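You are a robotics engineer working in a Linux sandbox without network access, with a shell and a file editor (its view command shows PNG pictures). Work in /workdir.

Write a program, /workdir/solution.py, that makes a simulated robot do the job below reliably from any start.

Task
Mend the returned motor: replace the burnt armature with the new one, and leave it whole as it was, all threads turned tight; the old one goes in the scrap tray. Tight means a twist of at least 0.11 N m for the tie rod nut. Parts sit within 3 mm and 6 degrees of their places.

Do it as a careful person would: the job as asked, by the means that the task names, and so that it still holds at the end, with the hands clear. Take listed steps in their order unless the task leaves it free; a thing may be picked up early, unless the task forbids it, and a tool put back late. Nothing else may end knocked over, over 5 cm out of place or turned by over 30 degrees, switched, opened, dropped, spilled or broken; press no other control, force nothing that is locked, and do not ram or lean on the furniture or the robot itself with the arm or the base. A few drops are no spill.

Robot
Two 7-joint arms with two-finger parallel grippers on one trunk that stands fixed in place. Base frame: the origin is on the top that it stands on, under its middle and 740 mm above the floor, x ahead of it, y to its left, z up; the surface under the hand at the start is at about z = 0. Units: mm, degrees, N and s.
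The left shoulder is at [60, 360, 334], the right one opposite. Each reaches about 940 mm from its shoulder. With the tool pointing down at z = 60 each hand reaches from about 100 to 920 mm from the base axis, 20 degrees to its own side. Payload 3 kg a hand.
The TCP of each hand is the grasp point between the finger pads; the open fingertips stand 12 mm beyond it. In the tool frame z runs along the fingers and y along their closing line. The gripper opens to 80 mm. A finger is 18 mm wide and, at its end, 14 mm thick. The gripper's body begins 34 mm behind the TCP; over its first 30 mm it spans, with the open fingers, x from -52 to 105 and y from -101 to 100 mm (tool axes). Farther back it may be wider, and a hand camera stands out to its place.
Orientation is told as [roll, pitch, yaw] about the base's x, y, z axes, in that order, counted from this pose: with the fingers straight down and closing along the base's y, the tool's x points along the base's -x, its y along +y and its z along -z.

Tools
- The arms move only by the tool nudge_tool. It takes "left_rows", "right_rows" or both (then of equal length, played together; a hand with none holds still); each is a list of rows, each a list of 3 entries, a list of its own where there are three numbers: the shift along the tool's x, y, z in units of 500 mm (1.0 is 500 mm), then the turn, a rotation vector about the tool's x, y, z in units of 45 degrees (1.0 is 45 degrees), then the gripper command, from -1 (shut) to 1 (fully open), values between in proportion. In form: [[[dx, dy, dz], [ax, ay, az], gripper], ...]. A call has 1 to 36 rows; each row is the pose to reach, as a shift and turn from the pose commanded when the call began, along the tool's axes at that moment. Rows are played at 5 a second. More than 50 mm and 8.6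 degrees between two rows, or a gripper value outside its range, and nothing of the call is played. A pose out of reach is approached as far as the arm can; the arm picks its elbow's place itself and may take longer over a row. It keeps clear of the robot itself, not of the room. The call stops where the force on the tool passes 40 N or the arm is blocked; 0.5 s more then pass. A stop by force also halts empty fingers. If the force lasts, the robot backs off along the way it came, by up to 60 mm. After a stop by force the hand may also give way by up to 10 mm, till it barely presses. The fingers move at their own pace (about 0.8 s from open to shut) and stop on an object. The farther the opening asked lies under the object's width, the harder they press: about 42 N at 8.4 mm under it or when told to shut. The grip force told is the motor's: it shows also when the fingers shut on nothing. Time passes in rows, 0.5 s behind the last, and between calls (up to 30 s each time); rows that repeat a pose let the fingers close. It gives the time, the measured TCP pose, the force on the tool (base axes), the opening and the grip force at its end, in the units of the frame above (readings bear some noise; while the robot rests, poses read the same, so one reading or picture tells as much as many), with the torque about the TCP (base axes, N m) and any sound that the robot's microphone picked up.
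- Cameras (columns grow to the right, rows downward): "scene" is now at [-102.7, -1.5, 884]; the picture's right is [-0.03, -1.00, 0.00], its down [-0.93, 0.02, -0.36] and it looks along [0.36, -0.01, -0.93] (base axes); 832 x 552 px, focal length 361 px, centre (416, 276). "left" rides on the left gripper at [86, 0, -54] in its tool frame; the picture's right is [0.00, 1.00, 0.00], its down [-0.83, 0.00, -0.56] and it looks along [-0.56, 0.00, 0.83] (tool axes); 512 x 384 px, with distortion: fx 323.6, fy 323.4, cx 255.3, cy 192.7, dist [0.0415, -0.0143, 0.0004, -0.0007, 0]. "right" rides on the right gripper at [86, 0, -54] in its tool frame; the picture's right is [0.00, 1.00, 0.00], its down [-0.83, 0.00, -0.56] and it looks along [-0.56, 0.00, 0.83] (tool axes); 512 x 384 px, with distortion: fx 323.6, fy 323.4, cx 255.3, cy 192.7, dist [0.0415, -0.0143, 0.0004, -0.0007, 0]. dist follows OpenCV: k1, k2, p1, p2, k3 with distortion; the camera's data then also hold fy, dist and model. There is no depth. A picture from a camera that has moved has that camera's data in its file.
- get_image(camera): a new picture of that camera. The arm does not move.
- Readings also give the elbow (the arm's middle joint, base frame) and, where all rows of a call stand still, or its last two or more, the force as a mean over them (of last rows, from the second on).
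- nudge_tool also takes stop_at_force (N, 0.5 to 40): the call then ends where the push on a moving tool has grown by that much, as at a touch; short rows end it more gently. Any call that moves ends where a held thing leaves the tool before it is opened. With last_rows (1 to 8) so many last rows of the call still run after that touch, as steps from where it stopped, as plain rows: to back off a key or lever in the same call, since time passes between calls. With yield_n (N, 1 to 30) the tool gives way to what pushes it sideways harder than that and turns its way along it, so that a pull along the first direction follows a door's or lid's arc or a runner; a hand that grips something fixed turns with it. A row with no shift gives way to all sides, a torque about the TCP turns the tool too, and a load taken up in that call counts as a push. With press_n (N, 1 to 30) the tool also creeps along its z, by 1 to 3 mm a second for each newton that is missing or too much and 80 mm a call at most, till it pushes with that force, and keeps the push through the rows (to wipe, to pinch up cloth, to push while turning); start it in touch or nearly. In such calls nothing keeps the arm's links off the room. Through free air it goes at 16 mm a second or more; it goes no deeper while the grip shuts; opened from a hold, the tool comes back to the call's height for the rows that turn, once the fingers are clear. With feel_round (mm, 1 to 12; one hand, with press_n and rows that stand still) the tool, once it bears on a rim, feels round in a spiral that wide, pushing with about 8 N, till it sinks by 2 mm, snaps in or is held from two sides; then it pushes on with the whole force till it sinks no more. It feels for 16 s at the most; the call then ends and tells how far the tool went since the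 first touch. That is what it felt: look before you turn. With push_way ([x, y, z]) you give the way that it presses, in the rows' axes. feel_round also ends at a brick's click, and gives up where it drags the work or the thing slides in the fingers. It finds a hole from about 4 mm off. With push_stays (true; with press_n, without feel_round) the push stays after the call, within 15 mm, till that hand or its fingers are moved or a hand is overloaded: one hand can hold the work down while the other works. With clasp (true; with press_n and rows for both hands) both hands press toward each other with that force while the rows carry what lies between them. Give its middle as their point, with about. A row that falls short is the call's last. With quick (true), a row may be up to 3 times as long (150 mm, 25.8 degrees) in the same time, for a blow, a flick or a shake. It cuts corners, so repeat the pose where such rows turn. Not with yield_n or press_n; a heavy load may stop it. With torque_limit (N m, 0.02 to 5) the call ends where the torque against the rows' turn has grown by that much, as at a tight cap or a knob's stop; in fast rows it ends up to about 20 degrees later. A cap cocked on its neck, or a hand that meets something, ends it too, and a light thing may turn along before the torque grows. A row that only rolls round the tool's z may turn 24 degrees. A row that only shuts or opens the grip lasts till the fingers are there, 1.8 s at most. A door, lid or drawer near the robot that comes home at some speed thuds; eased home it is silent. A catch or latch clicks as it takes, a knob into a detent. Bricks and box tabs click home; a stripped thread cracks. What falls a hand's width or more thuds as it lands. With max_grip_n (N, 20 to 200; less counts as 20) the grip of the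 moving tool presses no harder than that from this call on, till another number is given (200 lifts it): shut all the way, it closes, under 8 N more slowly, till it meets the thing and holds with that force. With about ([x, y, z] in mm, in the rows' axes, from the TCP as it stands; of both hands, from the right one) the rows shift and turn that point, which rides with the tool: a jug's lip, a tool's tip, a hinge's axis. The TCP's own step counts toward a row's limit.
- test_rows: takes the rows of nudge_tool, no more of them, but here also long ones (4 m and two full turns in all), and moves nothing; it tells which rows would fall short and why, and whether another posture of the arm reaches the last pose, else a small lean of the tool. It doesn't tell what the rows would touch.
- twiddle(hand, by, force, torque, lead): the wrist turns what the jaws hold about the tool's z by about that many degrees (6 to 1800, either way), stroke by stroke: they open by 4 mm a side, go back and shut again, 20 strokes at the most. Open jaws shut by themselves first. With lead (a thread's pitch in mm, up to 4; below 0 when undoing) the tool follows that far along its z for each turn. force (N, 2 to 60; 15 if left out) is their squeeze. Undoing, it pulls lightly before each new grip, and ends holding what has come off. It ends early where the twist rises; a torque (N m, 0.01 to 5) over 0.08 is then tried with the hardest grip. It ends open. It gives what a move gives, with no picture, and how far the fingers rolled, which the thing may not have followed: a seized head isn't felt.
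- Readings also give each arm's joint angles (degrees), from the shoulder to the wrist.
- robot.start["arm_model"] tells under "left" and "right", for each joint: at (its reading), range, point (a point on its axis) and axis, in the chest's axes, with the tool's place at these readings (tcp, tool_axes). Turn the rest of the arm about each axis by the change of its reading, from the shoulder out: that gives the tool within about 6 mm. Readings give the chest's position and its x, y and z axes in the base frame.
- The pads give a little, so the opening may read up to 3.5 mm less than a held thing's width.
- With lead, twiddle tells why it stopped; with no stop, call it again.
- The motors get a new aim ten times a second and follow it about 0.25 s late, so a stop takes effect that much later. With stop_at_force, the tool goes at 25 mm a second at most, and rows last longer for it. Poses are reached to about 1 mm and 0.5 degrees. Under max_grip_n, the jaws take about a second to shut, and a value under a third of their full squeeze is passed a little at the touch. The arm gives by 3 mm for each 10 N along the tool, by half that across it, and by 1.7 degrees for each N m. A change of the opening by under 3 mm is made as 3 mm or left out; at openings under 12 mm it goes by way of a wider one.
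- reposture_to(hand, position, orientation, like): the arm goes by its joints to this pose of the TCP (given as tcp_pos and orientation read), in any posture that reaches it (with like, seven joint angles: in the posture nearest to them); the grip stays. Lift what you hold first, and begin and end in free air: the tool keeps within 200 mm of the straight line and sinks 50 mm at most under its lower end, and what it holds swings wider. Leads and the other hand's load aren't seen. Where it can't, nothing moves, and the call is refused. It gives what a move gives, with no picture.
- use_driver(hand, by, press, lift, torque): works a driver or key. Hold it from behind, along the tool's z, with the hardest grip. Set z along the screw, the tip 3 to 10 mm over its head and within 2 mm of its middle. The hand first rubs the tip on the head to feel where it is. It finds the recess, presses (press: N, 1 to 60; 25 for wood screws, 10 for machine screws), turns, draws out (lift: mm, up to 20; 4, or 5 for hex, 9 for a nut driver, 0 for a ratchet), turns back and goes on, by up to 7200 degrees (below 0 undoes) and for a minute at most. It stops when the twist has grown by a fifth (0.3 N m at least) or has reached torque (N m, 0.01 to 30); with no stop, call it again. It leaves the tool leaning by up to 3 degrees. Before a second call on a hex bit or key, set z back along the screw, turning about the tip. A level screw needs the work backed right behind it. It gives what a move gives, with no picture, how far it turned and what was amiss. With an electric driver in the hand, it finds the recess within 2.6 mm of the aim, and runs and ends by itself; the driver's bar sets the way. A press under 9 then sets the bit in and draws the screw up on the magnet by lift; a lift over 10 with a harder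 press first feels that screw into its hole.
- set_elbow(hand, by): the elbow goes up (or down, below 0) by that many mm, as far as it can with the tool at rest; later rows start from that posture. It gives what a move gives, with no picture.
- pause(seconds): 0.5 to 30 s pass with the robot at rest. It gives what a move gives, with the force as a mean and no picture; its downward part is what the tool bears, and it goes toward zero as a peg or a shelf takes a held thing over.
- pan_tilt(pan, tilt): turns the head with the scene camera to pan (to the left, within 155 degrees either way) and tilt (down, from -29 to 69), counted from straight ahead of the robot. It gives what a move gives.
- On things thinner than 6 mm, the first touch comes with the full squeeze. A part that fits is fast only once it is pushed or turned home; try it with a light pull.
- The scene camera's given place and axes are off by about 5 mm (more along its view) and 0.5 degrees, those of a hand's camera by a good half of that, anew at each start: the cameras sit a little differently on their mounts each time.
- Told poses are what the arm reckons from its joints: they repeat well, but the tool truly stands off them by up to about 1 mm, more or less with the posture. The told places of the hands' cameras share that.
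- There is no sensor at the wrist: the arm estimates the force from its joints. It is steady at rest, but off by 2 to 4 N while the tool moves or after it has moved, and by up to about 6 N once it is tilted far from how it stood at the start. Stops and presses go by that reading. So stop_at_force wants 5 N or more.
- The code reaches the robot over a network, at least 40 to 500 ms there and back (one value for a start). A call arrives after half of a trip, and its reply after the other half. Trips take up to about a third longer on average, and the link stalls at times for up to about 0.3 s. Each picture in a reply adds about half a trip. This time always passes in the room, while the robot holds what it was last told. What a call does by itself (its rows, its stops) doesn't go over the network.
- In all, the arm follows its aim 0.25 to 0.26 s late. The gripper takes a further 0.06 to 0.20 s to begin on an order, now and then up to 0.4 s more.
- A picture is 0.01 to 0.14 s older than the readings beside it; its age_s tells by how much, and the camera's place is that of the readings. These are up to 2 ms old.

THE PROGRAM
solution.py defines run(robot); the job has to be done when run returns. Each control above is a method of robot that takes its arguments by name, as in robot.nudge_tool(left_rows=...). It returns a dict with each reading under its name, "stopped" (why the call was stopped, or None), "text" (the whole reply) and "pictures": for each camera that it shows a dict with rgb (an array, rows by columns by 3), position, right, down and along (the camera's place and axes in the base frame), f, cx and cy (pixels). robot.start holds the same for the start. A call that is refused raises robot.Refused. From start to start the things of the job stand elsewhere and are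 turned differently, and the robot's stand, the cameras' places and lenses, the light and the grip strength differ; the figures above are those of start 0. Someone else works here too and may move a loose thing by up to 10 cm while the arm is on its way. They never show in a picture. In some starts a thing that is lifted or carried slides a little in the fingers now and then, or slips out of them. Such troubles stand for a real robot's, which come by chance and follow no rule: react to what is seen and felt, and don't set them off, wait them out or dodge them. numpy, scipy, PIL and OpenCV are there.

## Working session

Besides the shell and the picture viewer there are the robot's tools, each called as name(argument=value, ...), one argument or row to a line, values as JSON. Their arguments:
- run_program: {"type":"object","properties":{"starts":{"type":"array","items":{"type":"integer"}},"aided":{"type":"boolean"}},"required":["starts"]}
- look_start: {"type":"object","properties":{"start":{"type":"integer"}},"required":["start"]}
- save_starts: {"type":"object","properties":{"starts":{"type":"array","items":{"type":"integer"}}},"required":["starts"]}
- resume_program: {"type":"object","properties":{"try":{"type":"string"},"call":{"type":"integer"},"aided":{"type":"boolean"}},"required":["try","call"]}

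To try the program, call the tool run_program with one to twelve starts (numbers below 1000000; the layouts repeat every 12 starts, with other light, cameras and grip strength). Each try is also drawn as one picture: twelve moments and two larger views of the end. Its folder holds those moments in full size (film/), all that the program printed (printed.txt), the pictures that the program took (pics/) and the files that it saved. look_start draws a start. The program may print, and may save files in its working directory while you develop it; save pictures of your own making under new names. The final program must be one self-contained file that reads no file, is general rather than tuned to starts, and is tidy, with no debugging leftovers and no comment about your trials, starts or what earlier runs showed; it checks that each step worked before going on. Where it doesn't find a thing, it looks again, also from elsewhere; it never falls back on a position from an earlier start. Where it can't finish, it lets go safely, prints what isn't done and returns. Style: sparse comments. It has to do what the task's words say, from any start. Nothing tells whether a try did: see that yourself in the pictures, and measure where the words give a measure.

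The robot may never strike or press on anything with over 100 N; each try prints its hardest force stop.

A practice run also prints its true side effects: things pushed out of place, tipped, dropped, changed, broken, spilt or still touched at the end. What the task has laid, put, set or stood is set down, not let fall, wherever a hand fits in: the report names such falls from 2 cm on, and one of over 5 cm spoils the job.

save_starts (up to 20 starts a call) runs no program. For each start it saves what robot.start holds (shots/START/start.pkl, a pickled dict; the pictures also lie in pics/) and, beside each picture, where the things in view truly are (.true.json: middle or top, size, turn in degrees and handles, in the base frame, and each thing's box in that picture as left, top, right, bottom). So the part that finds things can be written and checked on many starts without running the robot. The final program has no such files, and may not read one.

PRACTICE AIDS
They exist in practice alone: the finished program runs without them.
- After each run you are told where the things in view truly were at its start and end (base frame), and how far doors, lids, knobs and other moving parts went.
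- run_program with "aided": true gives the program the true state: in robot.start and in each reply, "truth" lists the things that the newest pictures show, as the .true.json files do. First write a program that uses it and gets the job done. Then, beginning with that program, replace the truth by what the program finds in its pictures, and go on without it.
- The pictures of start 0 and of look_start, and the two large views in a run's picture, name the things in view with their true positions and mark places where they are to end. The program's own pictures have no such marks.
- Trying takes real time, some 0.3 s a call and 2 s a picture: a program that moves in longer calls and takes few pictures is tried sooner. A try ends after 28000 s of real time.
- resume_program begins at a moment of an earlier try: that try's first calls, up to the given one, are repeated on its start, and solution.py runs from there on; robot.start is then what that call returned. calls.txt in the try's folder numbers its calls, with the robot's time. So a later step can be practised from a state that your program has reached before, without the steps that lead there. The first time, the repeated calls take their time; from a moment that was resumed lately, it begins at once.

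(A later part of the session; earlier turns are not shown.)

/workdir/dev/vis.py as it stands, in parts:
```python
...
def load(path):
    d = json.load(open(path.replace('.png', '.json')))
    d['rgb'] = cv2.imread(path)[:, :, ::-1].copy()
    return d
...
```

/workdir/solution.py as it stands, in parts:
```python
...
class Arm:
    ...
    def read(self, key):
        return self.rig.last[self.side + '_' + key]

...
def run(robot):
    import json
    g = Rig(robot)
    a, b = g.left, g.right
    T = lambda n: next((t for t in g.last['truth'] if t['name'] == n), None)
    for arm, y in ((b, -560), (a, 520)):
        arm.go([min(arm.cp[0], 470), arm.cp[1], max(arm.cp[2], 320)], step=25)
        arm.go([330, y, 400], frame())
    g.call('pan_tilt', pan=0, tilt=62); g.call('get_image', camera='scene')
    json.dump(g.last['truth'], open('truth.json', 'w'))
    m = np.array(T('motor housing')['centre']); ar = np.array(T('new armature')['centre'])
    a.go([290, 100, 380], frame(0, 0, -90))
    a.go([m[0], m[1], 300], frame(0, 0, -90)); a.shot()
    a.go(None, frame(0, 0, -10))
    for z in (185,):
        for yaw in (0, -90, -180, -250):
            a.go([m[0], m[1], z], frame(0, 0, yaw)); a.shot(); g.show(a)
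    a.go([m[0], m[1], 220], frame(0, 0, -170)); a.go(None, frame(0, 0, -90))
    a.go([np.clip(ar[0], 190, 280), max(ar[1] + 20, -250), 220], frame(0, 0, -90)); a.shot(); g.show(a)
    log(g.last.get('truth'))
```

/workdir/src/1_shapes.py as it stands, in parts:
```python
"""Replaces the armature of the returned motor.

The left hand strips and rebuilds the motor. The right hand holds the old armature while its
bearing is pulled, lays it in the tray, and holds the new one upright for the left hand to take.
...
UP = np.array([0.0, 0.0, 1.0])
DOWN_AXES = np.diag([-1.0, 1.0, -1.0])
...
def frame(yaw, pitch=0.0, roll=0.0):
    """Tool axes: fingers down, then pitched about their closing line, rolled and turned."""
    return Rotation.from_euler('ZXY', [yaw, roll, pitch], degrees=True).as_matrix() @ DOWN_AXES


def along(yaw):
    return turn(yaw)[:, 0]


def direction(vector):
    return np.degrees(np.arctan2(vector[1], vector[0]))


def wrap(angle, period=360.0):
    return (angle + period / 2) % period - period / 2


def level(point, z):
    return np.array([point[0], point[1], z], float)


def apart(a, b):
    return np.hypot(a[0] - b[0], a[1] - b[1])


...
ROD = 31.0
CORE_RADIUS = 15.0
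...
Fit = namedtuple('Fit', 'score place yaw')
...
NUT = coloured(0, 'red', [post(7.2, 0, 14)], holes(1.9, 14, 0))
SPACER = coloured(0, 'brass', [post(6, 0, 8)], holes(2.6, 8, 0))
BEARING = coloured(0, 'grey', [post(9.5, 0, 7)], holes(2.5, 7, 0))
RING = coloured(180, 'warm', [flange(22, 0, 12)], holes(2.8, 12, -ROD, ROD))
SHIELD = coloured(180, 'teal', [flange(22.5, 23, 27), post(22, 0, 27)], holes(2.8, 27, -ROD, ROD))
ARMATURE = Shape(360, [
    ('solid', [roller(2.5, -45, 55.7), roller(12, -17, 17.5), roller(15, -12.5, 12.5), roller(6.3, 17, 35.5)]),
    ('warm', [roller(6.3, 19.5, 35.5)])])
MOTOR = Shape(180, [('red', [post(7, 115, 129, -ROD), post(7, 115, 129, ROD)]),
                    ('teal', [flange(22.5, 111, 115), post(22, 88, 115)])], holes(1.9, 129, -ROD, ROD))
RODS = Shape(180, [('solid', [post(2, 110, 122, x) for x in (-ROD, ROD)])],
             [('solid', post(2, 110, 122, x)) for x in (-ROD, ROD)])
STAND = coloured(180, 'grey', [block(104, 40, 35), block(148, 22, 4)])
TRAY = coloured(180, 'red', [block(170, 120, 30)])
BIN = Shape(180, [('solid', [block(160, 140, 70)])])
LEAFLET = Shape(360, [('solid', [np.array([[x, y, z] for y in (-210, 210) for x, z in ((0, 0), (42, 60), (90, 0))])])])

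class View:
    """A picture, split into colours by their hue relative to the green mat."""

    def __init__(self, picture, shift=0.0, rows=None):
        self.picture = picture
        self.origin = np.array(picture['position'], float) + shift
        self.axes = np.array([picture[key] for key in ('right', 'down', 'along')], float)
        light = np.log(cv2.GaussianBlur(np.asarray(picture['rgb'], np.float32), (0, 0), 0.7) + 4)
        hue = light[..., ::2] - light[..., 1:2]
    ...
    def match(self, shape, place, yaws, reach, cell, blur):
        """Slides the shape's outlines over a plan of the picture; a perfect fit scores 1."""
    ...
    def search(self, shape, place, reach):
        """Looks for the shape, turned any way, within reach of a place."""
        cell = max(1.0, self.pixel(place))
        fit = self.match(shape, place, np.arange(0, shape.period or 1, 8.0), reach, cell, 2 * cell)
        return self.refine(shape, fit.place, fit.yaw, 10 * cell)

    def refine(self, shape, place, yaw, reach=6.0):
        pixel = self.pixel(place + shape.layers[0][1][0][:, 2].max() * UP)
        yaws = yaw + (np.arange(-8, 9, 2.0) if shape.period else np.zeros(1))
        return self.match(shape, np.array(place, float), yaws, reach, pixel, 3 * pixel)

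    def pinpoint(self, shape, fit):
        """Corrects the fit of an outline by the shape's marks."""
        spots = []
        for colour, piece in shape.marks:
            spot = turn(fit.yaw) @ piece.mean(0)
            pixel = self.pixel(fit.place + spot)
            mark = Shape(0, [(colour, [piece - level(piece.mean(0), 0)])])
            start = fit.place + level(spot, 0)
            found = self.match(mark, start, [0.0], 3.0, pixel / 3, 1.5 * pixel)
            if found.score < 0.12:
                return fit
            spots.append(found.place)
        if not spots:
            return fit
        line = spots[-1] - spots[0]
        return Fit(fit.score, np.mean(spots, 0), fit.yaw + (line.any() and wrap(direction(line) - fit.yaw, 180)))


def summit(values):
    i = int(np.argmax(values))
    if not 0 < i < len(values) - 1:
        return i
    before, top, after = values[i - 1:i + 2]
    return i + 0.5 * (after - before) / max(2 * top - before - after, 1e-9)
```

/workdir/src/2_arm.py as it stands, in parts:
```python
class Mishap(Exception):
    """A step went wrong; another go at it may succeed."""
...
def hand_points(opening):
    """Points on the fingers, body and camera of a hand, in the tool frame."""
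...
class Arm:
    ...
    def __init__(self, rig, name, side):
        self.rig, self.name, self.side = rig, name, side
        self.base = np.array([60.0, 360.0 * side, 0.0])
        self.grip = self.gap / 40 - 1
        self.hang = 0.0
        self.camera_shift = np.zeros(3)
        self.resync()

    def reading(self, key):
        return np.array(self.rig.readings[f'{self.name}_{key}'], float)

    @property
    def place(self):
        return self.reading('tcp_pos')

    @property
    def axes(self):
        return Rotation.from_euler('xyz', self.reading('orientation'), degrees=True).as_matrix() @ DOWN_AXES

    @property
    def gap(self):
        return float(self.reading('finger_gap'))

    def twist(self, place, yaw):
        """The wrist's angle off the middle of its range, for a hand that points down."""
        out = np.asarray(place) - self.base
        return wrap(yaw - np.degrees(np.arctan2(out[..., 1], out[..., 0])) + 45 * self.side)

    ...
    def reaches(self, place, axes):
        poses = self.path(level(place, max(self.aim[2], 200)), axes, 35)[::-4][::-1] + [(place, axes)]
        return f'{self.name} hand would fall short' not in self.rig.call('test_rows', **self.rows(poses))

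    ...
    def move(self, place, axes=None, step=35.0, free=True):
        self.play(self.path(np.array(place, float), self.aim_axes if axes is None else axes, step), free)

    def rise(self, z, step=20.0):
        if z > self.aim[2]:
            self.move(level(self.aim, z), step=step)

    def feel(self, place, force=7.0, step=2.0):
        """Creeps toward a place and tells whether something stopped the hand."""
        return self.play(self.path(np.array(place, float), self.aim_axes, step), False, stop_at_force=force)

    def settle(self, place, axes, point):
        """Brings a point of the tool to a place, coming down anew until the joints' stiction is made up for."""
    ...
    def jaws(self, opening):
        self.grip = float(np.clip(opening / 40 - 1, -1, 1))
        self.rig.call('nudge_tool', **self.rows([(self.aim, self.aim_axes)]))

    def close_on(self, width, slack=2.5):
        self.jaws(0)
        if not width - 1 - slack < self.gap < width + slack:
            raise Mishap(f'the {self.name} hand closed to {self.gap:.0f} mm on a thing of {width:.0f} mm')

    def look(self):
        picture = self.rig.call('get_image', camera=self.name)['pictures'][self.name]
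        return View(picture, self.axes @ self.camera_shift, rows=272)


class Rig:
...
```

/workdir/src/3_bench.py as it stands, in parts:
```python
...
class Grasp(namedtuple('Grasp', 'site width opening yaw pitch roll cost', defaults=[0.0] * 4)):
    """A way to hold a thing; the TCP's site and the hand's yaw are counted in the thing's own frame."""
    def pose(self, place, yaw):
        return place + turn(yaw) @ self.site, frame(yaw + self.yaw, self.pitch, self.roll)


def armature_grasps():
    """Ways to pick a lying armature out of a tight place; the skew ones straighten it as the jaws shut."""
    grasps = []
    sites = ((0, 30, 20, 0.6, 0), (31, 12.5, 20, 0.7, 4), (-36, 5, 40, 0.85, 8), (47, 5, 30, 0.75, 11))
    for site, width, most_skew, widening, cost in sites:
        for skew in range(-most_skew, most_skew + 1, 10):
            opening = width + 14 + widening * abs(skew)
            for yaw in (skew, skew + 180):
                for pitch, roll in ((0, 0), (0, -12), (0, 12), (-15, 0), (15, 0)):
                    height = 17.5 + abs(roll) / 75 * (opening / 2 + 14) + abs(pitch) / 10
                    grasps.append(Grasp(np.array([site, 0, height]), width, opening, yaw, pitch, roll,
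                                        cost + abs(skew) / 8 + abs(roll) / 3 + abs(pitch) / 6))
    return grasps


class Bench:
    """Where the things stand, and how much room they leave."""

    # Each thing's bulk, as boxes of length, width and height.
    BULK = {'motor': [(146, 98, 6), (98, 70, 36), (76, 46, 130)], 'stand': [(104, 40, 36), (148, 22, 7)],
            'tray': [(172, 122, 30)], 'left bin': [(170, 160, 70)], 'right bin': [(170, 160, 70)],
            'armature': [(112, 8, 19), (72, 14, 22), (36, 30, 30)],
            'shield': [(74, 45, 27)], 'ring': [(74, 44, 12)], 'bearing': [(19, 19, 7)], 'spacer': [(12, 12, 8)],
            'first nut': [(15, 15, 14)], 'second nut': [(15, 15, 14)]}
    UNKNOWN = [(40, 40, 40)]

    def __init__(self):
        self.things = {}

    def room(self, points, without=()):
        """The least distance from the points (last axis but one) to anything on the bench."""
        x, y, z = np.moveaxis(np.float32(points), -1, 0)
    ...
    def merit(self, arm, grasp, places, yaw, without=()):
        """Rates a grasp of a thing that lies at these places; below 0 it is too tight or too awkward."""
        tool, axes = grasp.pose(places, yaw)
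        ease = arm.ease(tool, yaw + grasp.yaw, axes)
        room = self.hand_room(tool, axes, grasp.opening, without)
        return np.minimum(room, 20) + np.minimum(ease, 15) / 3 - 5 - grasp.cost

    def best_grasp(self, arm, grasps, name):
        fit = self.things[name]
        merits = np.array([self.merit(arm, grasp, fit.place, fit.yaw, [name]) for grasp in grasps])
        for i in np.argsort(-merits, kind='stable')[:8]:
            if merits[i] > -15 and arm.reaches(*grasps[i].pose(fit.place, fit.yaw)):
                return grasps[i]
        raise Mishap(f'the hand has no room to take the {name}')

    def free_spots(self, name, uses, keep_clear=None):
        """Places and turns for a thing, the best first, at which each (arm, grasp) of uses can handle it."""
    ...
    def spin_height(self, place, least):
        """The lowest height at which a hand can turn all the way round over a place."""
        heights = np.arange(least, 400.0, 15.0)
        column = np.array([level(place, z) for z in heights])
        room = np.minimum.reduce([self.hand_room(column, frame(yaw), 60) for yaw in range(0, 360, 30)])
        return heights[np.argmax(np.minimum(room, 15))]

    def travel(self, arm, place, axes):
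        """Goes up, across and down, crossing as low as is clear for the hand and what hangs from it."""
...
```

View /workdir/runs/017_start48/pics/007_scene.png

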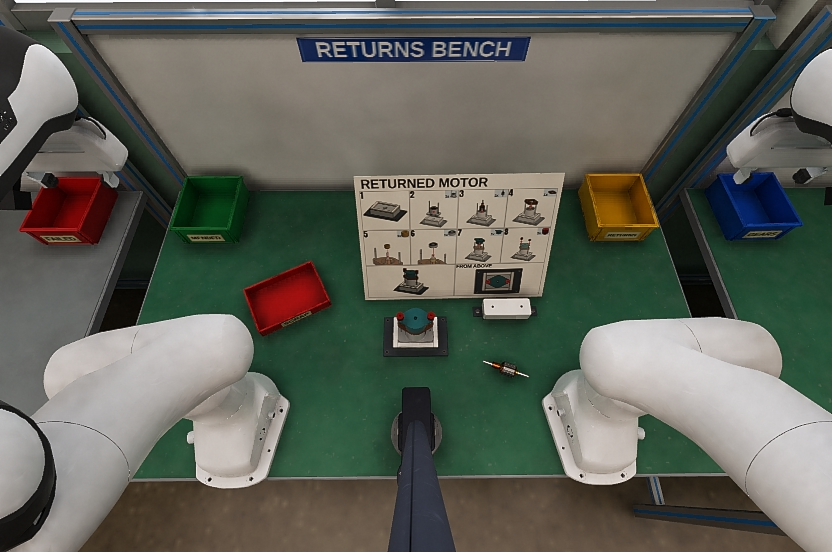

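```bash
cd /workdir; cat > src/4_job.py <<'EOF'


# hang: from the TCP down to the part's foot; entry, seat: heights of the foot in the motor.
Part = namedtuple('Part', 'shape width hang entry seat')
PARTS = {'ring': Part(RING, 44, 16, 122, 76), 'spacer': Part(SPACER, 12, 14.5, 115, 94),
         'bearing': Part(BEARING, 19, 13.5, 115, 109), 'shield': Part(SHIELD, 45, 22, 115, 88),
         'first nut': Part(NUT, 14.5, 15, 122, 119), 'second nut': Part(NUT, 14.5, 15, 122, 119)}
NUTS = {'first nut': -ROD, 'second nut': ROD}
PITCH = 0.7
TIGHT = 0.16

# Heights on an armature that stands in the motor.
TIP, CORE, COMMUTATOR_TOP, SHAFT_TOP = 14.0, 59.0, 94.5, 114.7

# The right hand holds an armature upright with the middle of its core at HANDOVER.
HANDOVER = np.array([320.0, 100.0, 350.0])
ASIDE = np.array([400.0, -460.0, 380.0])
UPRIGHT = frame(-90, 115)
SIDE = Grasp(CORE_RADIUS * UP - 2 * frame(180, 25)[:, 2], 30, 46, 180, 25)

HOPS = [np.zeros(3)] + [radius * along(angle + 30 * k) for k, (radius, count) in enumerate(((0.8, 6), (1.6, 10)))
                        for angle in np.arange(count) * 360 / count]


class Job:
    def __init__(self, robot):
        self.rig, self.bench = Rig(robot), Bench()
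        self.left, self.right, self.things = self.rig.left, self.rig.right, self.bench.things

    # Looking

    def retire(self, arm):
        arm.rise(min(380, arm.aim[2] + 200))
        self.bench.travel(arm, np.array([320.0, 620.0 * arm.side, 400.0]), frame(0))

    def overview(self, pan=0):
        self.rig.call('pan_tilt', pan=pan, tilt=62)
        return View(self.rig.call('get_image', camera='scene')['pictures']['scene'])

    def survey(self):
        for arm in (self.right, self.left):
            arm.move([min(arm.aim[0], 470), arm.aim[1], max(arm.aim[2], 320)], step=25)
            self.retire(arm)
        middle = np.array([250.0, 0.0, 0.0])
        for pan in (0, 20, -20):
            scene = self.overview(pan)
            leaflet = scene.match(LEAFLET, middle + [120, -100, 0], np.arange(-30, 31, 3.0), 280, 4, 8)
            sights = {'motor': scene.search(MOTOR, middle, 300), 'tray': scene.search(TRAY, middle, 420),
                      'armature': scene.search(ARMATURE, middle, 420),
                      'leaflet': scene.refine(LEAFLET, leaflet.place, leaflet.yaw, 20),
                      'left bin': scene.match(BIN, middle + [290, 480, 0], [0.0], 220, 4, 8),
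                      'right bin': scene.match(BIN, middle - [-290, 580, 0], [0.0], 220, 4, 8)}
            self.things.update({name: fit for name, fit in sights.items()
                                if fit.score > 0.27 and name not in self.things})
            if {'motor', 'tray', 'armature', 'leaflet'} <= set(self.things):
                break
        if 'motor' not in self.things:
            raise Mishap('the motor is not in sight')

        rough = self.things['motor']
        self.bench.travel(self.left, level(rough.place, 300), frame(-90))
        view = self.left.look()
        stand = view.search(STAND, rough.place, 300)
        motor = self.calibrate(view.search(MOTOR, rough.place, 40))
        for name, fit in self.things.items():
            self.things[name] = fit._replace(place=fit.place + motor.place - rough.place)
        self.things['motor'] = motor._replace(yaw=wrap(motor.yaw + 90, 180) - 90)
        if stand.score > 0.5:
            self.things['stand'] = stand

    def opposite_views(self, arm, place, height):
        """Two pictures with the hand half a turn apart, so that errors of the camera's mount cancel."""
        place = level(place, self.bench.spin_height(place, height))
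        middle = -arm.twist(place, 0)
        way = 1 if arm.twist(arm.aim, arm.yaw) > 0 else -1
        for yaw in (middle + 90 * way, middle - 90 * way):
            self.bench.travel(arm, place, frame(yaw))
            yield arm.look()

    def calibrate(self, motor):
        """Finds how the left camera truly sits on its hand, from the motor's known size and height."""
        arm = self.left
        arm.camera_shift = np.zeros(3)
        views = [(view.picture, arm.axes) for view in self.opposite_views(arm, motor.place, 185)]
        lifts = np.arange(-10.5, 11, 1.5)
        scores = sum(np.array([view.refine(MOTOR, motor.place + lift * UP, motor.yaw, 14).score for lift in lifts])
                     for view in (View(picture, rows=CLEAR_ROWS) for picture, _ in views))
        arm.camera_shift[2] = np.interp(summit(scores), np.arange(len(lifts)), lifts)
        for _ in range(2):
            fits = [View(picture, axes @ arm.camera_shift, CLEAR_ROWS).locate(MOTOR, motor, 14) for picture, axes in views]
            motor = mean_fit(fits, MOTOR)
            arm.camera_shift += views[0][1].T @ (motor.place - fits[0].place)
        if motor.score < 0.4:
            raise Mishap('the motor is not where it seemed to be')
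        return motor

    def measure(self, arm, shape, guess, reach=8.0):
        top = max(piece[:, 2].max() for _, pieces in shape.layers for piece in pieces)
        fits = []
        for view in self.opposite_views(arm, guess.place, guess.place[2] + top + 58):
            fits.append(view.locate(shape, fits[0] if fits else guess, reach))
            if fits[-1].score < SEEN:
                return None
        return mean_fit(fits, shape) if apart(fits[0].place, fits[1].place) < reach else None

    def find(self, arm, name, shape):
        """Measures a loose thing where it was last known, or else looks for it from higher up."""
        fit = self.things.get(name) and self.measure(arm, shape, self.things[name], 14)
        if not fit:
            raise Mishap(f'the {name} is not in sight')
        self.things[name] = fit

    # Handling

    def take(self, arm, name, shape, grasp):
        """Picks a thing off the bench and tells how it sits in the hand."""
        fit = self.things[name]
        place, axes = grasp.pose(fit.place, fit.yaw)
        arm.jaws(grasp.opening)
        self.bench.travel(arm, place + 30 * UP, axes)
        if arm.feel(place) and arm.place[2] > place[2] + 2:
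            arm.rise(place[2] + 40)
            raise Mishap(f'the hand met something beside the {name}')
        arm.close_on(grasp.width)
        arm.hold(name, fit)
        del self.things[name]
        arm.rise(place[2] + 40, 8)

    def set_down(self, arm, place, axes, opening):
        self.bench.travel(arm, place + 35 * UP, axes)
        arm.feel(place - 2 * UP)
        if arm.place[2] > place[2] + 4:
            arm.rise(place[2] + 45)
            raise Mishap('something lies in the way')
        arm.release(opening)
        arm.rise(place[2] + 45, 10)

    def spot_for(self, name, uses):
        keep_clear = None
        if 'armature' in self.things:
            place, axes = SIDE.pose(*self.things['armature'][1:])
            keep_clear = place + hand_points(SIDE.opening) @ axes.T
        arm, grasp = uses[0]
        for spot in self.bench.free_spots(name, uses, keep_clear)[:60:5]:
            if arm.reaches(*grasp.pose(spot.place, spot.yaw)):
                return spot
        raise Mishap(f'there is no room for the {name}')

    def park(self, name):
        part = PARTS[name]
        grasp = Grasp(part.hang * UP, part.width, part.width + 16)
        spot = self.spot_for(name, [(self.left, grasp)])
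        self.set_down(self.left, *grasp.pose(spot.place, spot.yaw), grasp.opening)
        self.things[name] = spot

    def fetch(self, name):
        part = PARTS[name]
        self.find(self.left, name, part.shape)
        grasps = [Grasp(part.hang * UP, part.width, part.width + 16, yaw) for yaw in range(0, 360, part.shape.period or 30)]
        self.take(self.left, name, part.shape, self.bench.best_grasp(self.left, grasps, name))

    def grip_at(self, place, yaw, width):
        arm = self.left
        arm.jaws(width + 14)
        self.bench.travel(arm, place + 35 * UP, frame(yaw))
        if arm.feel(place):
            arm.rise(place[2] + 35)
            raise Mishap('the fingers met something on their way down')
        arm.close_on(width)

    def rod(self, name):
        motor = self.things['motor']
        return motor.place + NUTS[name] * along(motor.yaw)

    # The spare

    def ready_spare(self):
        """Sees to it that the right hand can take the new armature by its core."""
        fit = self.things['armature']
        if self.bench.merit(self.right, SIDE, fit.place, fit.yaw, ['armature']) >= 6:
            return
        self.find(self.left, 'armature', ARMATURE)
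        grasp = self.bench.best_grasp(self.left, armature_grasps(), 'armature')
        self.take(self.left, 'armature', ARMATURE, grasp)
        grasp = grasp._replace(yaw=180 * round(grasp.yaw / 180), cost=0)
        spot = self.spot_for('armature', [(self.left, grasp), (self.right, SIDE)])
        self.set_down(self.left, *grasp.pose(spot.place, spot.yaw), grasp.width + 14)
        self.things['armature'] = spot
        self.find(self.left, 'armature', ARMATURE)

    # Taking the motor apart

    def unscrew(self, name):
        arm, place = self.left, self.rod(name)
        arm.jaws(26)
        self.bench.travel(arm, level(place, 160), frame(-arm.twist(place, 0)))
        arm.settle(level(place, 146), arm.aim_axes, np.zeros(3))
        if arm.feel(level(arm.aim, 130)):
            raise Mishap(f'the fingers did not pass the {name}')
        for _ in range(8):
            if 'come off' in arm.twiddle(by=-1440, force=25, torque=0.4, lead=-PITCH):
                break
        else:
            raise Mishap(f'the {name} does not come off')
        arm.close_on(PARTS[name].width)
        arm.hold(name, Fit(1, arm.place - PARTS[name].hang * UP, 0))
        arm.rise(165, 5)
        self.park(name)

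    def lift_shield(self):
        motor, part = self.things['motor'], PARTS['shield']
        self.grip_at(level(motor.place, part.seat + part.hang), motor.yaw, part.width)
        self.left.hold('shield', motor._replace(place=level(motor.place, part.seat)))
        self.left.rise(155, 4)
        self.park('shield')

    def present(self):
        """Brings the right hand in from the side, to the middle of the core at the handover."""
        arm, ahead = self.right, UPRIGHT[:, 2]
        if not np.allclose(arm.aim_axes, UPRIGHT, atol=0.05):
            self.bench.travel(arm, ASIDE, frame(-90))
            arm.move(ASIDE, UPRIGHT)
        arm.move([ASIDE[0], -80, ASIDE[2]], UPRIGHT)
        arm.move(HANDOVER - 30 * ahead - [0, 60, 0], UPRIGHT, 25)
        arm.move(HANDOVER - 30 * ahead, UPRIGHT, 10)
        if arm.feel(HANDOVER - 2 * ahead):
            raise Mishap('the right hand met something at the handover')

    def withdraw(self):
        arm, ahead = self.right, UPRIGHT[:, 2]
        arm.move(HANDOVER - 30 * ahead, UPRIGHT, 8)
        arm.move(HANDOVER - 30 * ahead - [0, 60, 0], UPRIGHT, 20)
        arm.move([ASIDE[0], -80, ASIDE[2]], UPRIGHT, 25)
        arm.move(ASIDE, UPRIGHT)

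    def above_handover(self, height):
        """The place at the handover of what stands at this height in the motor."""
        return HANDOVER + (height - CORE) * UP

    def hand_over_old(self):
        """The bearing sits tight on the shaft, so armature, spacer and ring come out with it."""
        motor, part = self.things['motor'], PARTS['bearing']
        height = 102 + part.hang
        self.grip_at(level(motor.place, height), motor.yaw, part.width)
        self.left.hold('old armature', motor._replace(place=level(motor.place, TIP)))
        self.left.rise(175, 4)
        self.left.rise(245, 10)
        self.bench.travel(self.left, self.above_handover(height), frame(-90))
        self.right.jaws(52)
        self.present()
        self.right.close_on(30)

    def pull_bearing(self):
        arm = self.left
        arm.move(arm.aim + 22 * UP, step=1, free=False)
        arm.hold('bearing', Fit(1, arm.place - PARTS['bearing'].hang * UP, 0))
        arm.rise(HANDOVER[2] + 120, 8)
        self.withdraw()
        self.park('bearing')

    def lift_off(self, name, height):
        part, arm = PARTS[name], self.left
        self.bench.travel(arm, self.above_handover(180), frame(-90))
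        self.present()
        list(self.opposite_views(arm, HANDOVER, HANDOVER[2] + 110))
        self.grip_at(self.above_handover(height + part.hang), -90, part.width)
        arm.hold(name, Fit(1, self.above_handover(height), -90))
        if arm.feel(self.above_handover(SHAFT_TOP + part.hang + 8)):
            raise Mishap(f'the {name} sticks on the shaft')
        arm.rise(HANDOVER[2] + 120, 8)
        self.withdraw()
        self.park(name)

    def scrap_old(self):
        arm = self.right
        self.find(self.left, 'tray', TRAY)
        self.retire(self.left)
        arm.move(ASIDE, frame(-90, 14))
        tray = self.things['tray']
        lay = [Grasp(23 * UP, 30, 46, yaw + skew, 14, 0, abs(skew) / 10) for yaw in (0, 180) for skew in range(-40, 41, 20)]
        grasp = self.bench.best_grasp(arm, lay, 'tray')
        arm.hang = 40
        self.set_down(arm, *grasp.pose(tray.place, tray.yaw), grasp.opening)
        self.retire(arm)

    # Putting it together

    def measure_rods(self):
        fit = self.measure(self.left, RODS, self.things['motor'])
        if not fit:
            raise Mishap('the tie rods are not in sight')
        self.things['motor'] = fit

    def hand_over_new(self):
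        left, right = self.left, self.right
        self.ready_spare()
        self.retire(left)
        self.find(right, 'armature', ARMATURE)
        self.take(right, 'armature', ARMATURE, SIDE)
        self.bench.travel(right, ASIDE, frame(-90))
        self.bench.travel(left, self.above_handover(180), frame(-90))
        self.present()
        list(self.opposite_views(left, HANDOVER, HANDOVER[2] + 110))
        self.grip_at(self.above_handover(COMMUTATOR_TOP + 0.5), -90, 12.5)
        left.hold('armature', Fit(1, self.above_handover(TIP), -90))
        right.release(52)
        self.withdraw()
        self.retire(right)

    def lower_onto(self, place, yaw, entry, seat, slack=1.5):
        """Lowers the held part until it is seated; where it lands on an edge, it tries again close by."""
        arm = self.left
        axes = frame(yaw)
        self.bench.travel(arm, level(place, 140 + arm.hang), axes)
        for hop in HOPS:
            arm.settle(level(place, entry + 2) + hop, axes, arm.foot)
            arm.feel(level(arm.aim, seat + arm.hang - 3), 6, 1.5)
            if arm.place[2] - arm.hang < seat + slack:
                return
            arm.move(level(arm.aim, entry + 4 + arm.hang), step=4, free=False)
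        raise Mishap(f'the {arm.load} does not go on')

    def insert_armature(self):
        motor = self.things['motor']
        self.lower_onto(motor.place, motor.yaw, 78, TIP)
        self.left.release(30)
        self.left.rise(160, 8)

    def fit(self, name):
        part, arm = PARTS[name], self.left
        self.measure_rods()
        self.fetch(name)
        motor = self.things['motor']
        place = self.rod(name) if name in NUTS else motor.place
        yaw = motor.yaw + (wrap(arm.skew, 180) if part.shape.period else 0)
        self.lower_onto(place, yaw, part.entry, part.seat)
        arm.release(part.width + 12)
        if name == 'bearing':
            self.press_bearing()
        if name in NUTS:
            self.tighten(name)
        arm.rise(160, 8)

    def press_bearing(self):
        arm = self.left
        arm.rise(136, 5)
        arm.jaws(8)
        arm.feel(level(arm.aim, 110), 30, 1)
        if arm.place[2] > 123:
            raise Mishap('the bearing does not go home')

    def tighten(self, name):
        for _ in range(8):
            if 'twist' in self.left.twiddle(by=1440, force=25, torque=TIGHT, lead=PITCH):
                return
        raise Mishap(f'the {name} does not come tight')

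    def steps(self):
        return [('find the things', self.survey), ('lay the new armature ready', self.ready_spare),
                ('take off the first nut', lambda: self.unscrew('first nut')),
                ('take off the second nut', lambda: self.unscrew('second nut')),
                ('take off the end shield', self.lift_shield),
                ('take out the old armature', self.hand_over_old),
                ('pull the bearing', self.pull_bearing),
                ('take off the spacer', lambda: self.lift_off('spacer', 94)),
                ('take off the brush ring', lambda: self.lift_off('ring', 72)),
                ('scrap the old armature', self.scrap_old),
                ('measure the rods', self.measure_rods),
                ('take the new armature', self.hand_over_new),
                ('put in the new armature', self.insert_armature),
                *[(f'fit the {name}', lambda name=name: self.fit(name))
                  for name in ('ring', 'spacer', 'bearing', 'shield', 'second nut', 'first nut')],
                ('clear the hands', lambda: self.retire(self.left))]


def run(robot):
    job = Job(robot)
    for what, step in job.steps():
        step()
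EOF
python - <<'EOF'
import re
p='/workdir/src/1_shapes.py'; s=open(p).read()
s=s.replace('''        return Fit(fit.score, np.mean(spots, 0), fit.yaw + (line.any() and wrap(direction(line) - fit.yaw, 180)))
''','''        return Fit(fit.score, np.mean(spots, 0), fit.yaw + (line.any() and wrap(direction(line) - fit.yaw, 180)))

    def locate(self, shape, guess, reach):
        fit = self.refine(shape, guess.place, guess.yaw, reach)
        return self.pinpoint(shape, self.refine(shape, fit.place, fit.yaw))


def mean_fit(fits, shape):
    first, second = fits
    yaw = first.yaw + wrap(second.yaw - first.yaw, shape.period or 360) / 2
    return Fit(min(first.score, second.score), (first.place + second.place) / 2, yaw)
''')
s=s.replace('''class View:''','''SEEN = 0.3
CLEAR_ROWS = 272  # lower down in a hand camera's picture are the fingers


class View:''').replace("\n\nSEEN","\nSEEN")
open(p,'w').write(s)
p='/workdir/src/2_arm.py'; s=open(p).read()
s=s.replace("rows=272)","CLEAR_ROWS)")
s=s.replace("        self.hang = 0.0\n","        self.load, self.foot, self.skew, self.hang = None, None, 0.0, 0.0\n")
s=s.replace('''    @property
    def gap(self):''','''    @property
    def yaw(self):
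        return direction(np.cross(self.axes[:, 1], UP))

    @property
    def gap(self):''')
s=s.replace('''    def look(self):''','''    def hold(self, name, fit):
        """Notes where the foot of the gripped thing lies in the tool frame; the jaws have centred it."""
        self.load, self.skew = name, self.yaw - fit.yaw
        self.foot = self.axes.T @ (fit.place - self.place) * [1, 0, 1]
        self.hang = self.place[2] - fit.place[2]

    def release(self, opening):
        self.jaws(opening)
        self.load, self.hang = None, 0.0

    def twiddle(self, **arguments):
        reply = self.rig.call('twiddle', hand=self.name, **arguments)
        self.grip = -1.0 if self.reading('finger_force') > 5 else self.gap / 40 - 1
        return reply['stopped'] or ''

    def look(self):''')
open(p,'w').write(s)
p='/workdir/src/3_bench.py'; s=open(p).read()
s=s.replace("(-36, 5, 40, 0.85, 8)","(-36, 5, 30, 0.95, 8)")
open(p,'w').write(s)
EOF
cat > dev/tail.py <<'EOF'


# ---- dev tail ----
import pickle, base64, functools, traceback, time as _time
np.set_printoptions(suppress=True, precision=2, linewidth=250)
LOG = open('log.txt', 'w')
DEPTH = [0]


def log(*a):
    print(' ' * DEPTH[0], *a, file=LOG, flush=True)


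def short(v):
    if isinstance(v, Fit):
        return 'Fit(%.2f %s %.1f)' % (v.score, v.place, v.yaw)
    if isinstance(v, Shape):
        return next((k for k, s in globals().items() if s is v), 'shape')
    if isinstance(v, Arm):
        return v.name[0].upper()
    if isinstance(v, Grasp):
        return 'Grasp(%s %s)' % (v.site, np.array(v[1:]))
    if isinstance(v, np.ndarray) and v.shape == (3, 3):
        return 'ypr%s' % Rotation.from_matrix(v @ DOWN_AXES).as_euler('ZXY', degrees=True)[[0, 2, 1]].round(1)
    if isinstance(v, (list, tuple)) and len(v) > 4:
        return '[%d]' % len(v)
    if isinstance(v, (list, tuple)):
        return '(' + ' '.join(map(short, v)) + ')'
    if isinstance(v, (float, np.floating)):
        return '%.2f' % v
    if isinstance(v, (View, Job, Bench)):
        return ''
    return str(v)


def state(a):
    return '| #%d t%.0f p%s %s e%s F%s gap %.1f/%.0f' % (CALLS[0], a.rig.readings['time_s'], a.place, short(a.axes), a.place - a.aim, a.reading('wrist_force'), a.gap, a.reading('finger_force'))


def spy(cls, names, before=False):
    for n in names.split():
        if not hasattr(cls, n):
            continue
        def make(f, n=n):
            @functools.wraps(f)
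            def g(self, *a, **k):
                head = '%s%s(%s)' % (short(self) + '.' if cls is Arm else '', n, ' '.join([short(x) for x in a] + ['%s=%s' % (x, short(y)) for x, y in k.items()]))
                if before:
                    log('>', head)
                    DEPTH[0] += 1
                try:
                    r = f(self, *a, **k)
                except Mishap as m:
                    log('!!', head, m, state(self) if cls is Arm else '')
                    raise
                finally:
                    if before:
                        DEPTH[0] -= 1
                if not before or r is not None:
                    log(head if not before else '< ' + n, '->', short(r), state(self) if cls is Arm else '')
                if n in TRUTH_AFTER:
                    truth()
                return r
            return g
        setattr(cls, n, make(getattr(cls, n)))


CALLS = [0]
LAST = {}
SHOWN = {}
TRUTH_AFTER = {'look'}


def truth():
    for t in LAST.get('truth', []):
        if any(n in t['name'] for n in ('leaflet', 'bin')):
            continue
        c = t.get('centre') or t.get('top')
        line = '%s %s yaw %s tilt %s' % (t['name'], c, t.get('yaw'), t.get('tilt'))
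        if line not in SHOWN:
            SHOWN[line] = 1
            log('      truth', line)


_call = Rig.call


def call(self, control, **arguments):
    CALLS[0] += 1
    r = _call(self, control, **arguments)
    LAST.update(r)
    if r.get('stopped'):
        log('   STOP #%d' % CALLS[0], control, r['stopped'][:150])
    odd = {k: v for k, v in r.items() if not k.startswith(('left_', 'right_', 'left j', 'right j', 'chest', 'head', 'time', 'text', 'truth', 'pict', 'stop', 'taken'))}
    if odd:
        log('   odd #%d' % CALLS[0], str(odd)[:260])
    return r


Rig.call = call
spy(Arm, 'feel settle close_on release twiddle look reaches hold')
spy(View, 'locate search')
spy(Bench, 'best_grasp')
spy(Job, ' '.join(n for n in vars(Job) if not n.startswith('_') and n not in ('steps', 'rod', 'above_handover', 'opposite_views', 'attempt') and callable(getattr(Job, n))), True)

_steps, _init, _run = Job.steps, Job.__init__, run
ARM_KEYS = 'aim aim_axes doubt grip load foot skew hang camera_shift'.split()


def dump(job):
    plain = lambda v: ('Fit', tuple(v)) if isinstance(v, Fit) else v
    return dict(calls=CALLS[0], things={k: tuple(v) for k, v in job.things.items()},
                arms=[{k: getattr(a, k) for k in ARM_KEYS if hasattr(a, k)} for a in (job.left, job.right)],
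                rest={k: plain(v) for k, v in vars(job).items() if k not in ('rig', 'bench', 'left', 'right', 'things')})


def steps(self):
    out, states = [], {}
    for i, (what, step) in enumerate(_steps(self)):
        def go(i=i, what=what, step=step):
            log('==== STEP', i, what, 'after call', CALLS[0], 't', self.rig.readings['time_s'])
            if i not in states:
                states[i] = pickle.dumps(dump(self))
                pickle.dump(states, open('states.pkl', 'wb'))
            return step()
        if FIRST <= i <= FINAL:
            out.append((what, go))
    return out


def init(self, robot):
    _init(self, robot)
    JOB.append(self)
    if STATE:
        s = pickle.loads(base64.b64decode(STATE))
        CALLS[0] = s['calls']
        self.things.update({k: Fit(*v) for k, v in s['things'].items()})
        for a, d in zip((self.left, self.right), s['arms']):
            vars(a).update(d)
        vars(self).update({k: Fit(*v[1]) if isinstance(v, tuple) and v[:1] == ('Fit',) else v for k, v in s['rest'].items()})


JOB = []
Job.steps, Job.__init__ = steps, init


def run(robot):
    try:
        _run(robot)
        log('==== END calls', CALLS[0], 't', LAST.get('time_s'))
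    except Exception:
        log('==== CRASH', traceback.format_exc())
        print('CRASH', traceback.format_exc()[-300:])
        for cam in ('left', 'right', 'scene'):
            JOB[0].rig.call('get_image', camera=cam)
            truth()
EOF
cat > dev/build.py <<'EOF'
# usage: build.py [final] | [first=N] [last=N] [from=RUN] [extra=FILE]
import sys, glob, pickle, base64
opt = dict(a.split('=') if '=' in a else (a, 1) for a in sys.argv[1:])
s = ''.join(open(f).read() for f in sorted(glob.glob('/workdir/src/*.py')))
if 'final' not in opt:
    first, state = int(opt.get('first', 0)), ''
    if 'from' in opt:
        run = glob.glob('/workdir/runs/%s*' % opt['from'])[0]
        raw = pickle.load(open(run + '/states.pkl', 'rb'))[first]
        state = base64.b64encode(raw).decode()
        print('resume', run.split('/')[-1], 'call', pickle.loads(raw)['calls'])
    s += '\n\nFIRST, FINAL, STATE = %d, %d, %r\n' % (first, int(opt.get('last', 99)), state)
    if 'extra' in opt:
        s += open(opt['extra']).read()
    s += open('/workdir/dev/tail.py').read()
compile(s, 'solution.py', 'exec')
open('/workdir/solution.py', 'w').write(s)
print(len(s.split('\n')), 'lines')
EOF
python dev/build.py last=1
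```

```text
1075 lines
```

run_program(
  starts=[1,7],
  aided=true,
)

```text
start 1: the program ran to its end; ended at 81 s after 38 calls; force stops 0; side effects: none; picture: runs/018_start1/film.png
truly, at the start (base frame, mm): motor housing middle [210.0, -150.0, 76.0], turned -90.0 degrees; new armature middle [317.0, -256.0, 15.0], turned 134.0 degrees; brush ring middle [210.0, -150.0, 82.0], turned -90.0 degrees; end shield middle [210.0, -150.0, 101.0], turned -90.0 degrees; tie rod nut middle [210.0, -119.0, 122.0], turned -90.0 degrees; tie rod nut middle [210.0, -181.0, 122.0], turned -90.0 degrees; scrap tray top [251.0, 192.0, 4.0], turned -104.0 degrees; returned motor leaflet middle [504.0, -189.0, 133.0], turned -86.0 degrees; parts bin middle [545.0, -670.0, 35.0], turned -90.0 degrees; scrap tray middle [251.0, 192.0, 15.0], turned -104.0 degrees
truly, at the end (base frame, mm): motor housing middle [210.0, -150.0, 76.0], turned -90.0 degrees; new armature middle [289.0, 10.0, 15.0], turned -90.0 degrees; brush ring middle [210.0, -150.0, 82.0], turned -90.0 degrees; end shield middle [210.0, -150.0, 101.0], turned -90.0 degrees; tie rod nut middle [210.0, -119.0, 122.0], turned -90.0 degrees; tie rod nut middle [210.0, -181.0, 122.0], turned -90.0 degrees; scrap tray top [251.0, 192.0, 4.0], turned -104.0 degrees; scrap tray middle [251.0, 192.0, 15.0], turned -104.0 degrees; returned motor leaflet middle [504.0, -189.0, 133.0], turned -86.0 degrees; parts bin middle [545.0, -670.0, 35.0], turned -90.0 degrees; parts bin middle [545.0, 370.0, 35.0], turned -90.0 degrees

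start 7: the program ran to its end; ended at 47 s after 25 calls; force stops 0; side effects: none; picture: runs/018_start7/film.png
truly, at the start (base frame, mm): motor housing middle [210.0, 50.0, 76.0], turned -90.0 degrees; new armature middle [236.0, -38.0, 15.0], turned -162.0 degrees; brush ring middle [210.0, 50.0, 82.0], turned -90.0 degrees; end shield middle [210.0, 50.0, 101.0], turned -90.0 degrees; tie rod nut middle [210.0, 81.0, 122.0], turned -90.0 degrees; tie rod nut middle [210.0, 19.0, 122.0], turned -90.0 degrees; scrap tray top [321.0, 361.0, 4.0], turned -87.0 degrees; returned motor leaflet middle [457.0, -4.0, 133.0], turned -78.0 degrees; parts bin middle [545.0, 570.0, 35.0], turned -90.0 degrees; scrap tray middle [321.0, 361.0, 15.0], turned -87.0 degrees
truly, at the end (base frame, mm): motor housing middle [210.0, 50.0, 76.0], turned -90.0 degrees; new armature middle [165.0, -81.0, 15.0], turned -58.0 degrees; brush ring middle [210.0, 50.0, 82.0], turned -90.0 degrees; end shield middle [210.0, 50.0, 101.0], turned -90.0 degrees; tie rod nut middle [210.0, 81.0, 122.0], turned -90.0 degrees; tie rod nut middle [210.0, 19.0, 122.0], turned -90.0 degrees; scrap tray top [321.0, 361.0, 4.0], turned -87.0 degrees; returned motor leaflet middle [457.0, -4.0, 133.0], turned -78.0 degrees; scrap tray middle [321.0, 361.0, 15.0], turned -87.0 degrees
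CRASH   ~~~~~~~~~~~~^^^^^^^^^^^^^
  File "solution.py", line 970, in g
    r = f(self, *a, **k)
  File "solution.py", line 378, in close_on
    raise Mishap(f'the {self.name} hand closed to {self.gap:.0f} mm on a thing of {width:.0f} mm')
<run_path>.Mishap: the left hand closed to 0 mm on a thing of 5 mm
```

```bash
cd /workdir; cut -c1-230 runs/018_start7/log.txt; wc -l src/*
```

```text
 ==== STEP 0 find the things after call 0 t 0.0
 > survey()
  > retire(R)
  > retire(L)
  > overview(0)
  < overview ->  
  search(MOTOR [250.   0.   0.] 300) -> Fit(0.73 [216.82  55.93   0.  ] 90.0) 
  search(TRAY [250.   0.   0.] 420) -> Fit(0.77 [329.52 370.9    0.  ] 92.7) 
  search(ARMATURE [250.   0.   0.] 420) -> Fit(0.71 [236.95 -34.75   0.  ] 18.5) 
  L.look() ->  | #9 t17 p[216.4  56.  299.8] ypr[-90.   0.   0.] e[-0.1  -0.05 -0.04] F[ 0.4  0.7 -0.7] gap 80.0/0
        truth motor housing [210.0, 50.0, 76.0] yaw -90.0 tilt 0
        truth new armature [236.0, -38.0, 15.0] yaw -162.0 tilt 90
        truth brush ring [210.0, 50.0, 82.0] yaw -90.0 tilt 0
        truth end shield [210.0, 50.0, 101.0] yaw -90.0 tilt 0
        truth tie rod nut [210.0, 81.0, 122.0] yaw -90.0 tilt 0
        truth tie rod nut [210.0, 19.0, 122.0] yaw -90.0 tilt 0
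        truth burnt armature [210.0, 50.0, 64.0] yaw -90.0 tilt 0
        truth scrap tray [321.0, 361.0, 4.0] yaw -87.0 tilt None
        truth scrap tray [321.0, 361.0, 15.0] yaw -87.0 tilt 0
  search(STAND [216.82  55.93   0.  ] 300) -> Fit(0.87 [ 272.39 -157.97    0.  ] 90.1) 
  search(MOTOR [216.82  55.93   0.  ] 40) -> Fit(0.72 [212.97  50.42   0.  ] 90.2) 
  > calibrate(Fit(0.72 [212.97  50.42   0.  ] 90.2))
   L.look() ->  | #11 t20 p[213.8  50.5 185.3] ypr[-18.6   0.1   0.2] e[0.45 0.14 0.24] F[0.5 1.1 0.1] gap 80.0/0
   L.look() ->  | #13 t26 p[213.   50.4 185.1] ypr[161.1   0.1   0.2] e[ 0.03 -0.    0.05] F[ 0.5  3.3 -0.9] gap 80.0/0
   locate(MOTOR Fit(0.72 [212.97  50.42   0.  ] 90.2) 14) -> Fit(0.72 [209.45  52.87   0.  ] 89.8) 
   locate(MOTOR Fit(0.72 [212.97  50.42   0.  ] 90.2) 14) -> Fit(0.73 [209.18  47.21   0.  ] 89.8) 
   locate(MOTOR Fit(0.72 [209.32  50.04   0.  ] 89.8) 14) -> Fit(0.72 [209.32  50.04   0.  ] 89.8) 
   locate(MOTOR Fit(0.72 [209.32  50.04   0.  ] 89.8) 14) -> Fit(0.73 [209.33  50.04   0.  ] 89.8) 
  < calibrate -> Fit(0.72 [209.32  50.04   0.  ] 89.8) 
 ==== STEP 1 lay the new armature ready after call 13 t 25.8
 > ready_spare()
  > find(L armature ARMATURE)
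   > measure(L ARMATURE Fit(0.71 [229.45 -40.64   0.  ] 18.5) 14)
    L.look() ->  | #15 t30 p[229.5 -40.8 162.6] ypr[157.9  -0.1   0. ] e[ 0.03 -0.15 -0.29] F[0.9 1.5 0.8] gap 80.0/0
    locate(ARMATURE Fit(0.71 [229.45 -40.64   0.  ] 18.5) 14) -> Fit(0.68 [229.22 -39.53   0.  ] 17.9) 
    L.look() ->  | #17 t36 p[229.1 -40.4 163.7] ypr[-22.2  -0.    0.2] e[-0.26  0.22  0.56] F[-0.3  1.8 -0.9] gap 80.0/0
    locate(ARMATURE Fit(0.68 [229.22 -39.53   0.  ] 17.9) 14) -> Fit(0.78 [230.06 -39.28   0.  ] 18.1) 
   < measure -> Fit(0.68 [229.64 -39.41   0.  ] 18.0) 
     odd #18 {'every row is in reach': ''}
  L.reaches([274.34 -24.9   19.  ] ypr[-2. 15.  0.]) -> True | #18 t36 p[229.1 -40.4 163.7] ypr[-22.2  -0.    0.2] e[-0.26  0.22  0.56] F[-0.3  1.8 -0.9] gap 80.0/0
  best_grasp(L [240] armature) -> Grasp([47.  0. 19.] [  5.  34. -20.  15.   0.  16.]) 
  > take(L armature ARMATURE Grasp([47.  0. 19.] [  5.  34. -20.  15.   0.  16.]))
   L.feel([274.34 -24.9   19.  ]) -> False | #21 t45 p[273.9 -24.7  18.7] ypr[-1.9 15.   0.1] e[-0.44  0.2  -0.3 ] F[-1.9  1.2  0.5] gap 33.9/0
   !! L.close_on(5) the left hand closed to 0 mm on a thing of 5 mm | #22 t46 p[274.3 -24.8  19. ] ypr[-1.9 15.   0.1] e[-0.04  0.1   0.  ] F[-0.4  1.3  0.6] gap 0.0/30
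   !! take(L armature ARMATURE Grasp([47.  0. 19.] [  5.  34. -20.  15.   0.  16.])) the left hand closed to 0 mm on a thing of 5 mm 
  !! ready_spare() the left hand closed to 0 mm on a thing of 5 mm 
 ==== CRASH Traceback (most recent call last):
  File "solution.py", line 1067, in run
    _run(robot)
    ~~~~^^^^^^^
  File "solution.py", line 915, in run
    step()
    ~~~~^^
  File "solution.py", line 1043, in go
    return step()
  File "solution.py", line 970, in g
    r = f(self, *a, **k)
  File "solution.py", line 720, in ready_spare
    self.take(self.left, 'armature', ARMATURE, grasp)
    ~~~~~~~~~^^^^^^^^^^^^^^^^^^^^^^^^^^^^^^^^^^^^^^^^
  File "solution.py", line 970, in g
    r = f(self, *a, **k)
  File "solution.py", line 660, in take
    arm.close_on(grasp.width)
    ~~~~~~~~~~~~^^^^^^^^^^^^^
  File "solution.py", line 970, in g
    r = f(self, *a, **k)
  File "solution.py", line 378, in close_on
    raise Mishap(f'the {self.name} hand closed to {self.gap:.0f} mm on a thing of {width:.0f} mm')
<run_path>.Mishap: the left hand closed to 0 mm on a thing of 5 mm

       truth new armature [165.0, -81.0, 15.0] yaw -58.0 tilt 90
  225 src/1_shapes.py
  189 src/2_arm.py
  122 src/3_bench.py
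  379 src/4_job.py
  915 total
```

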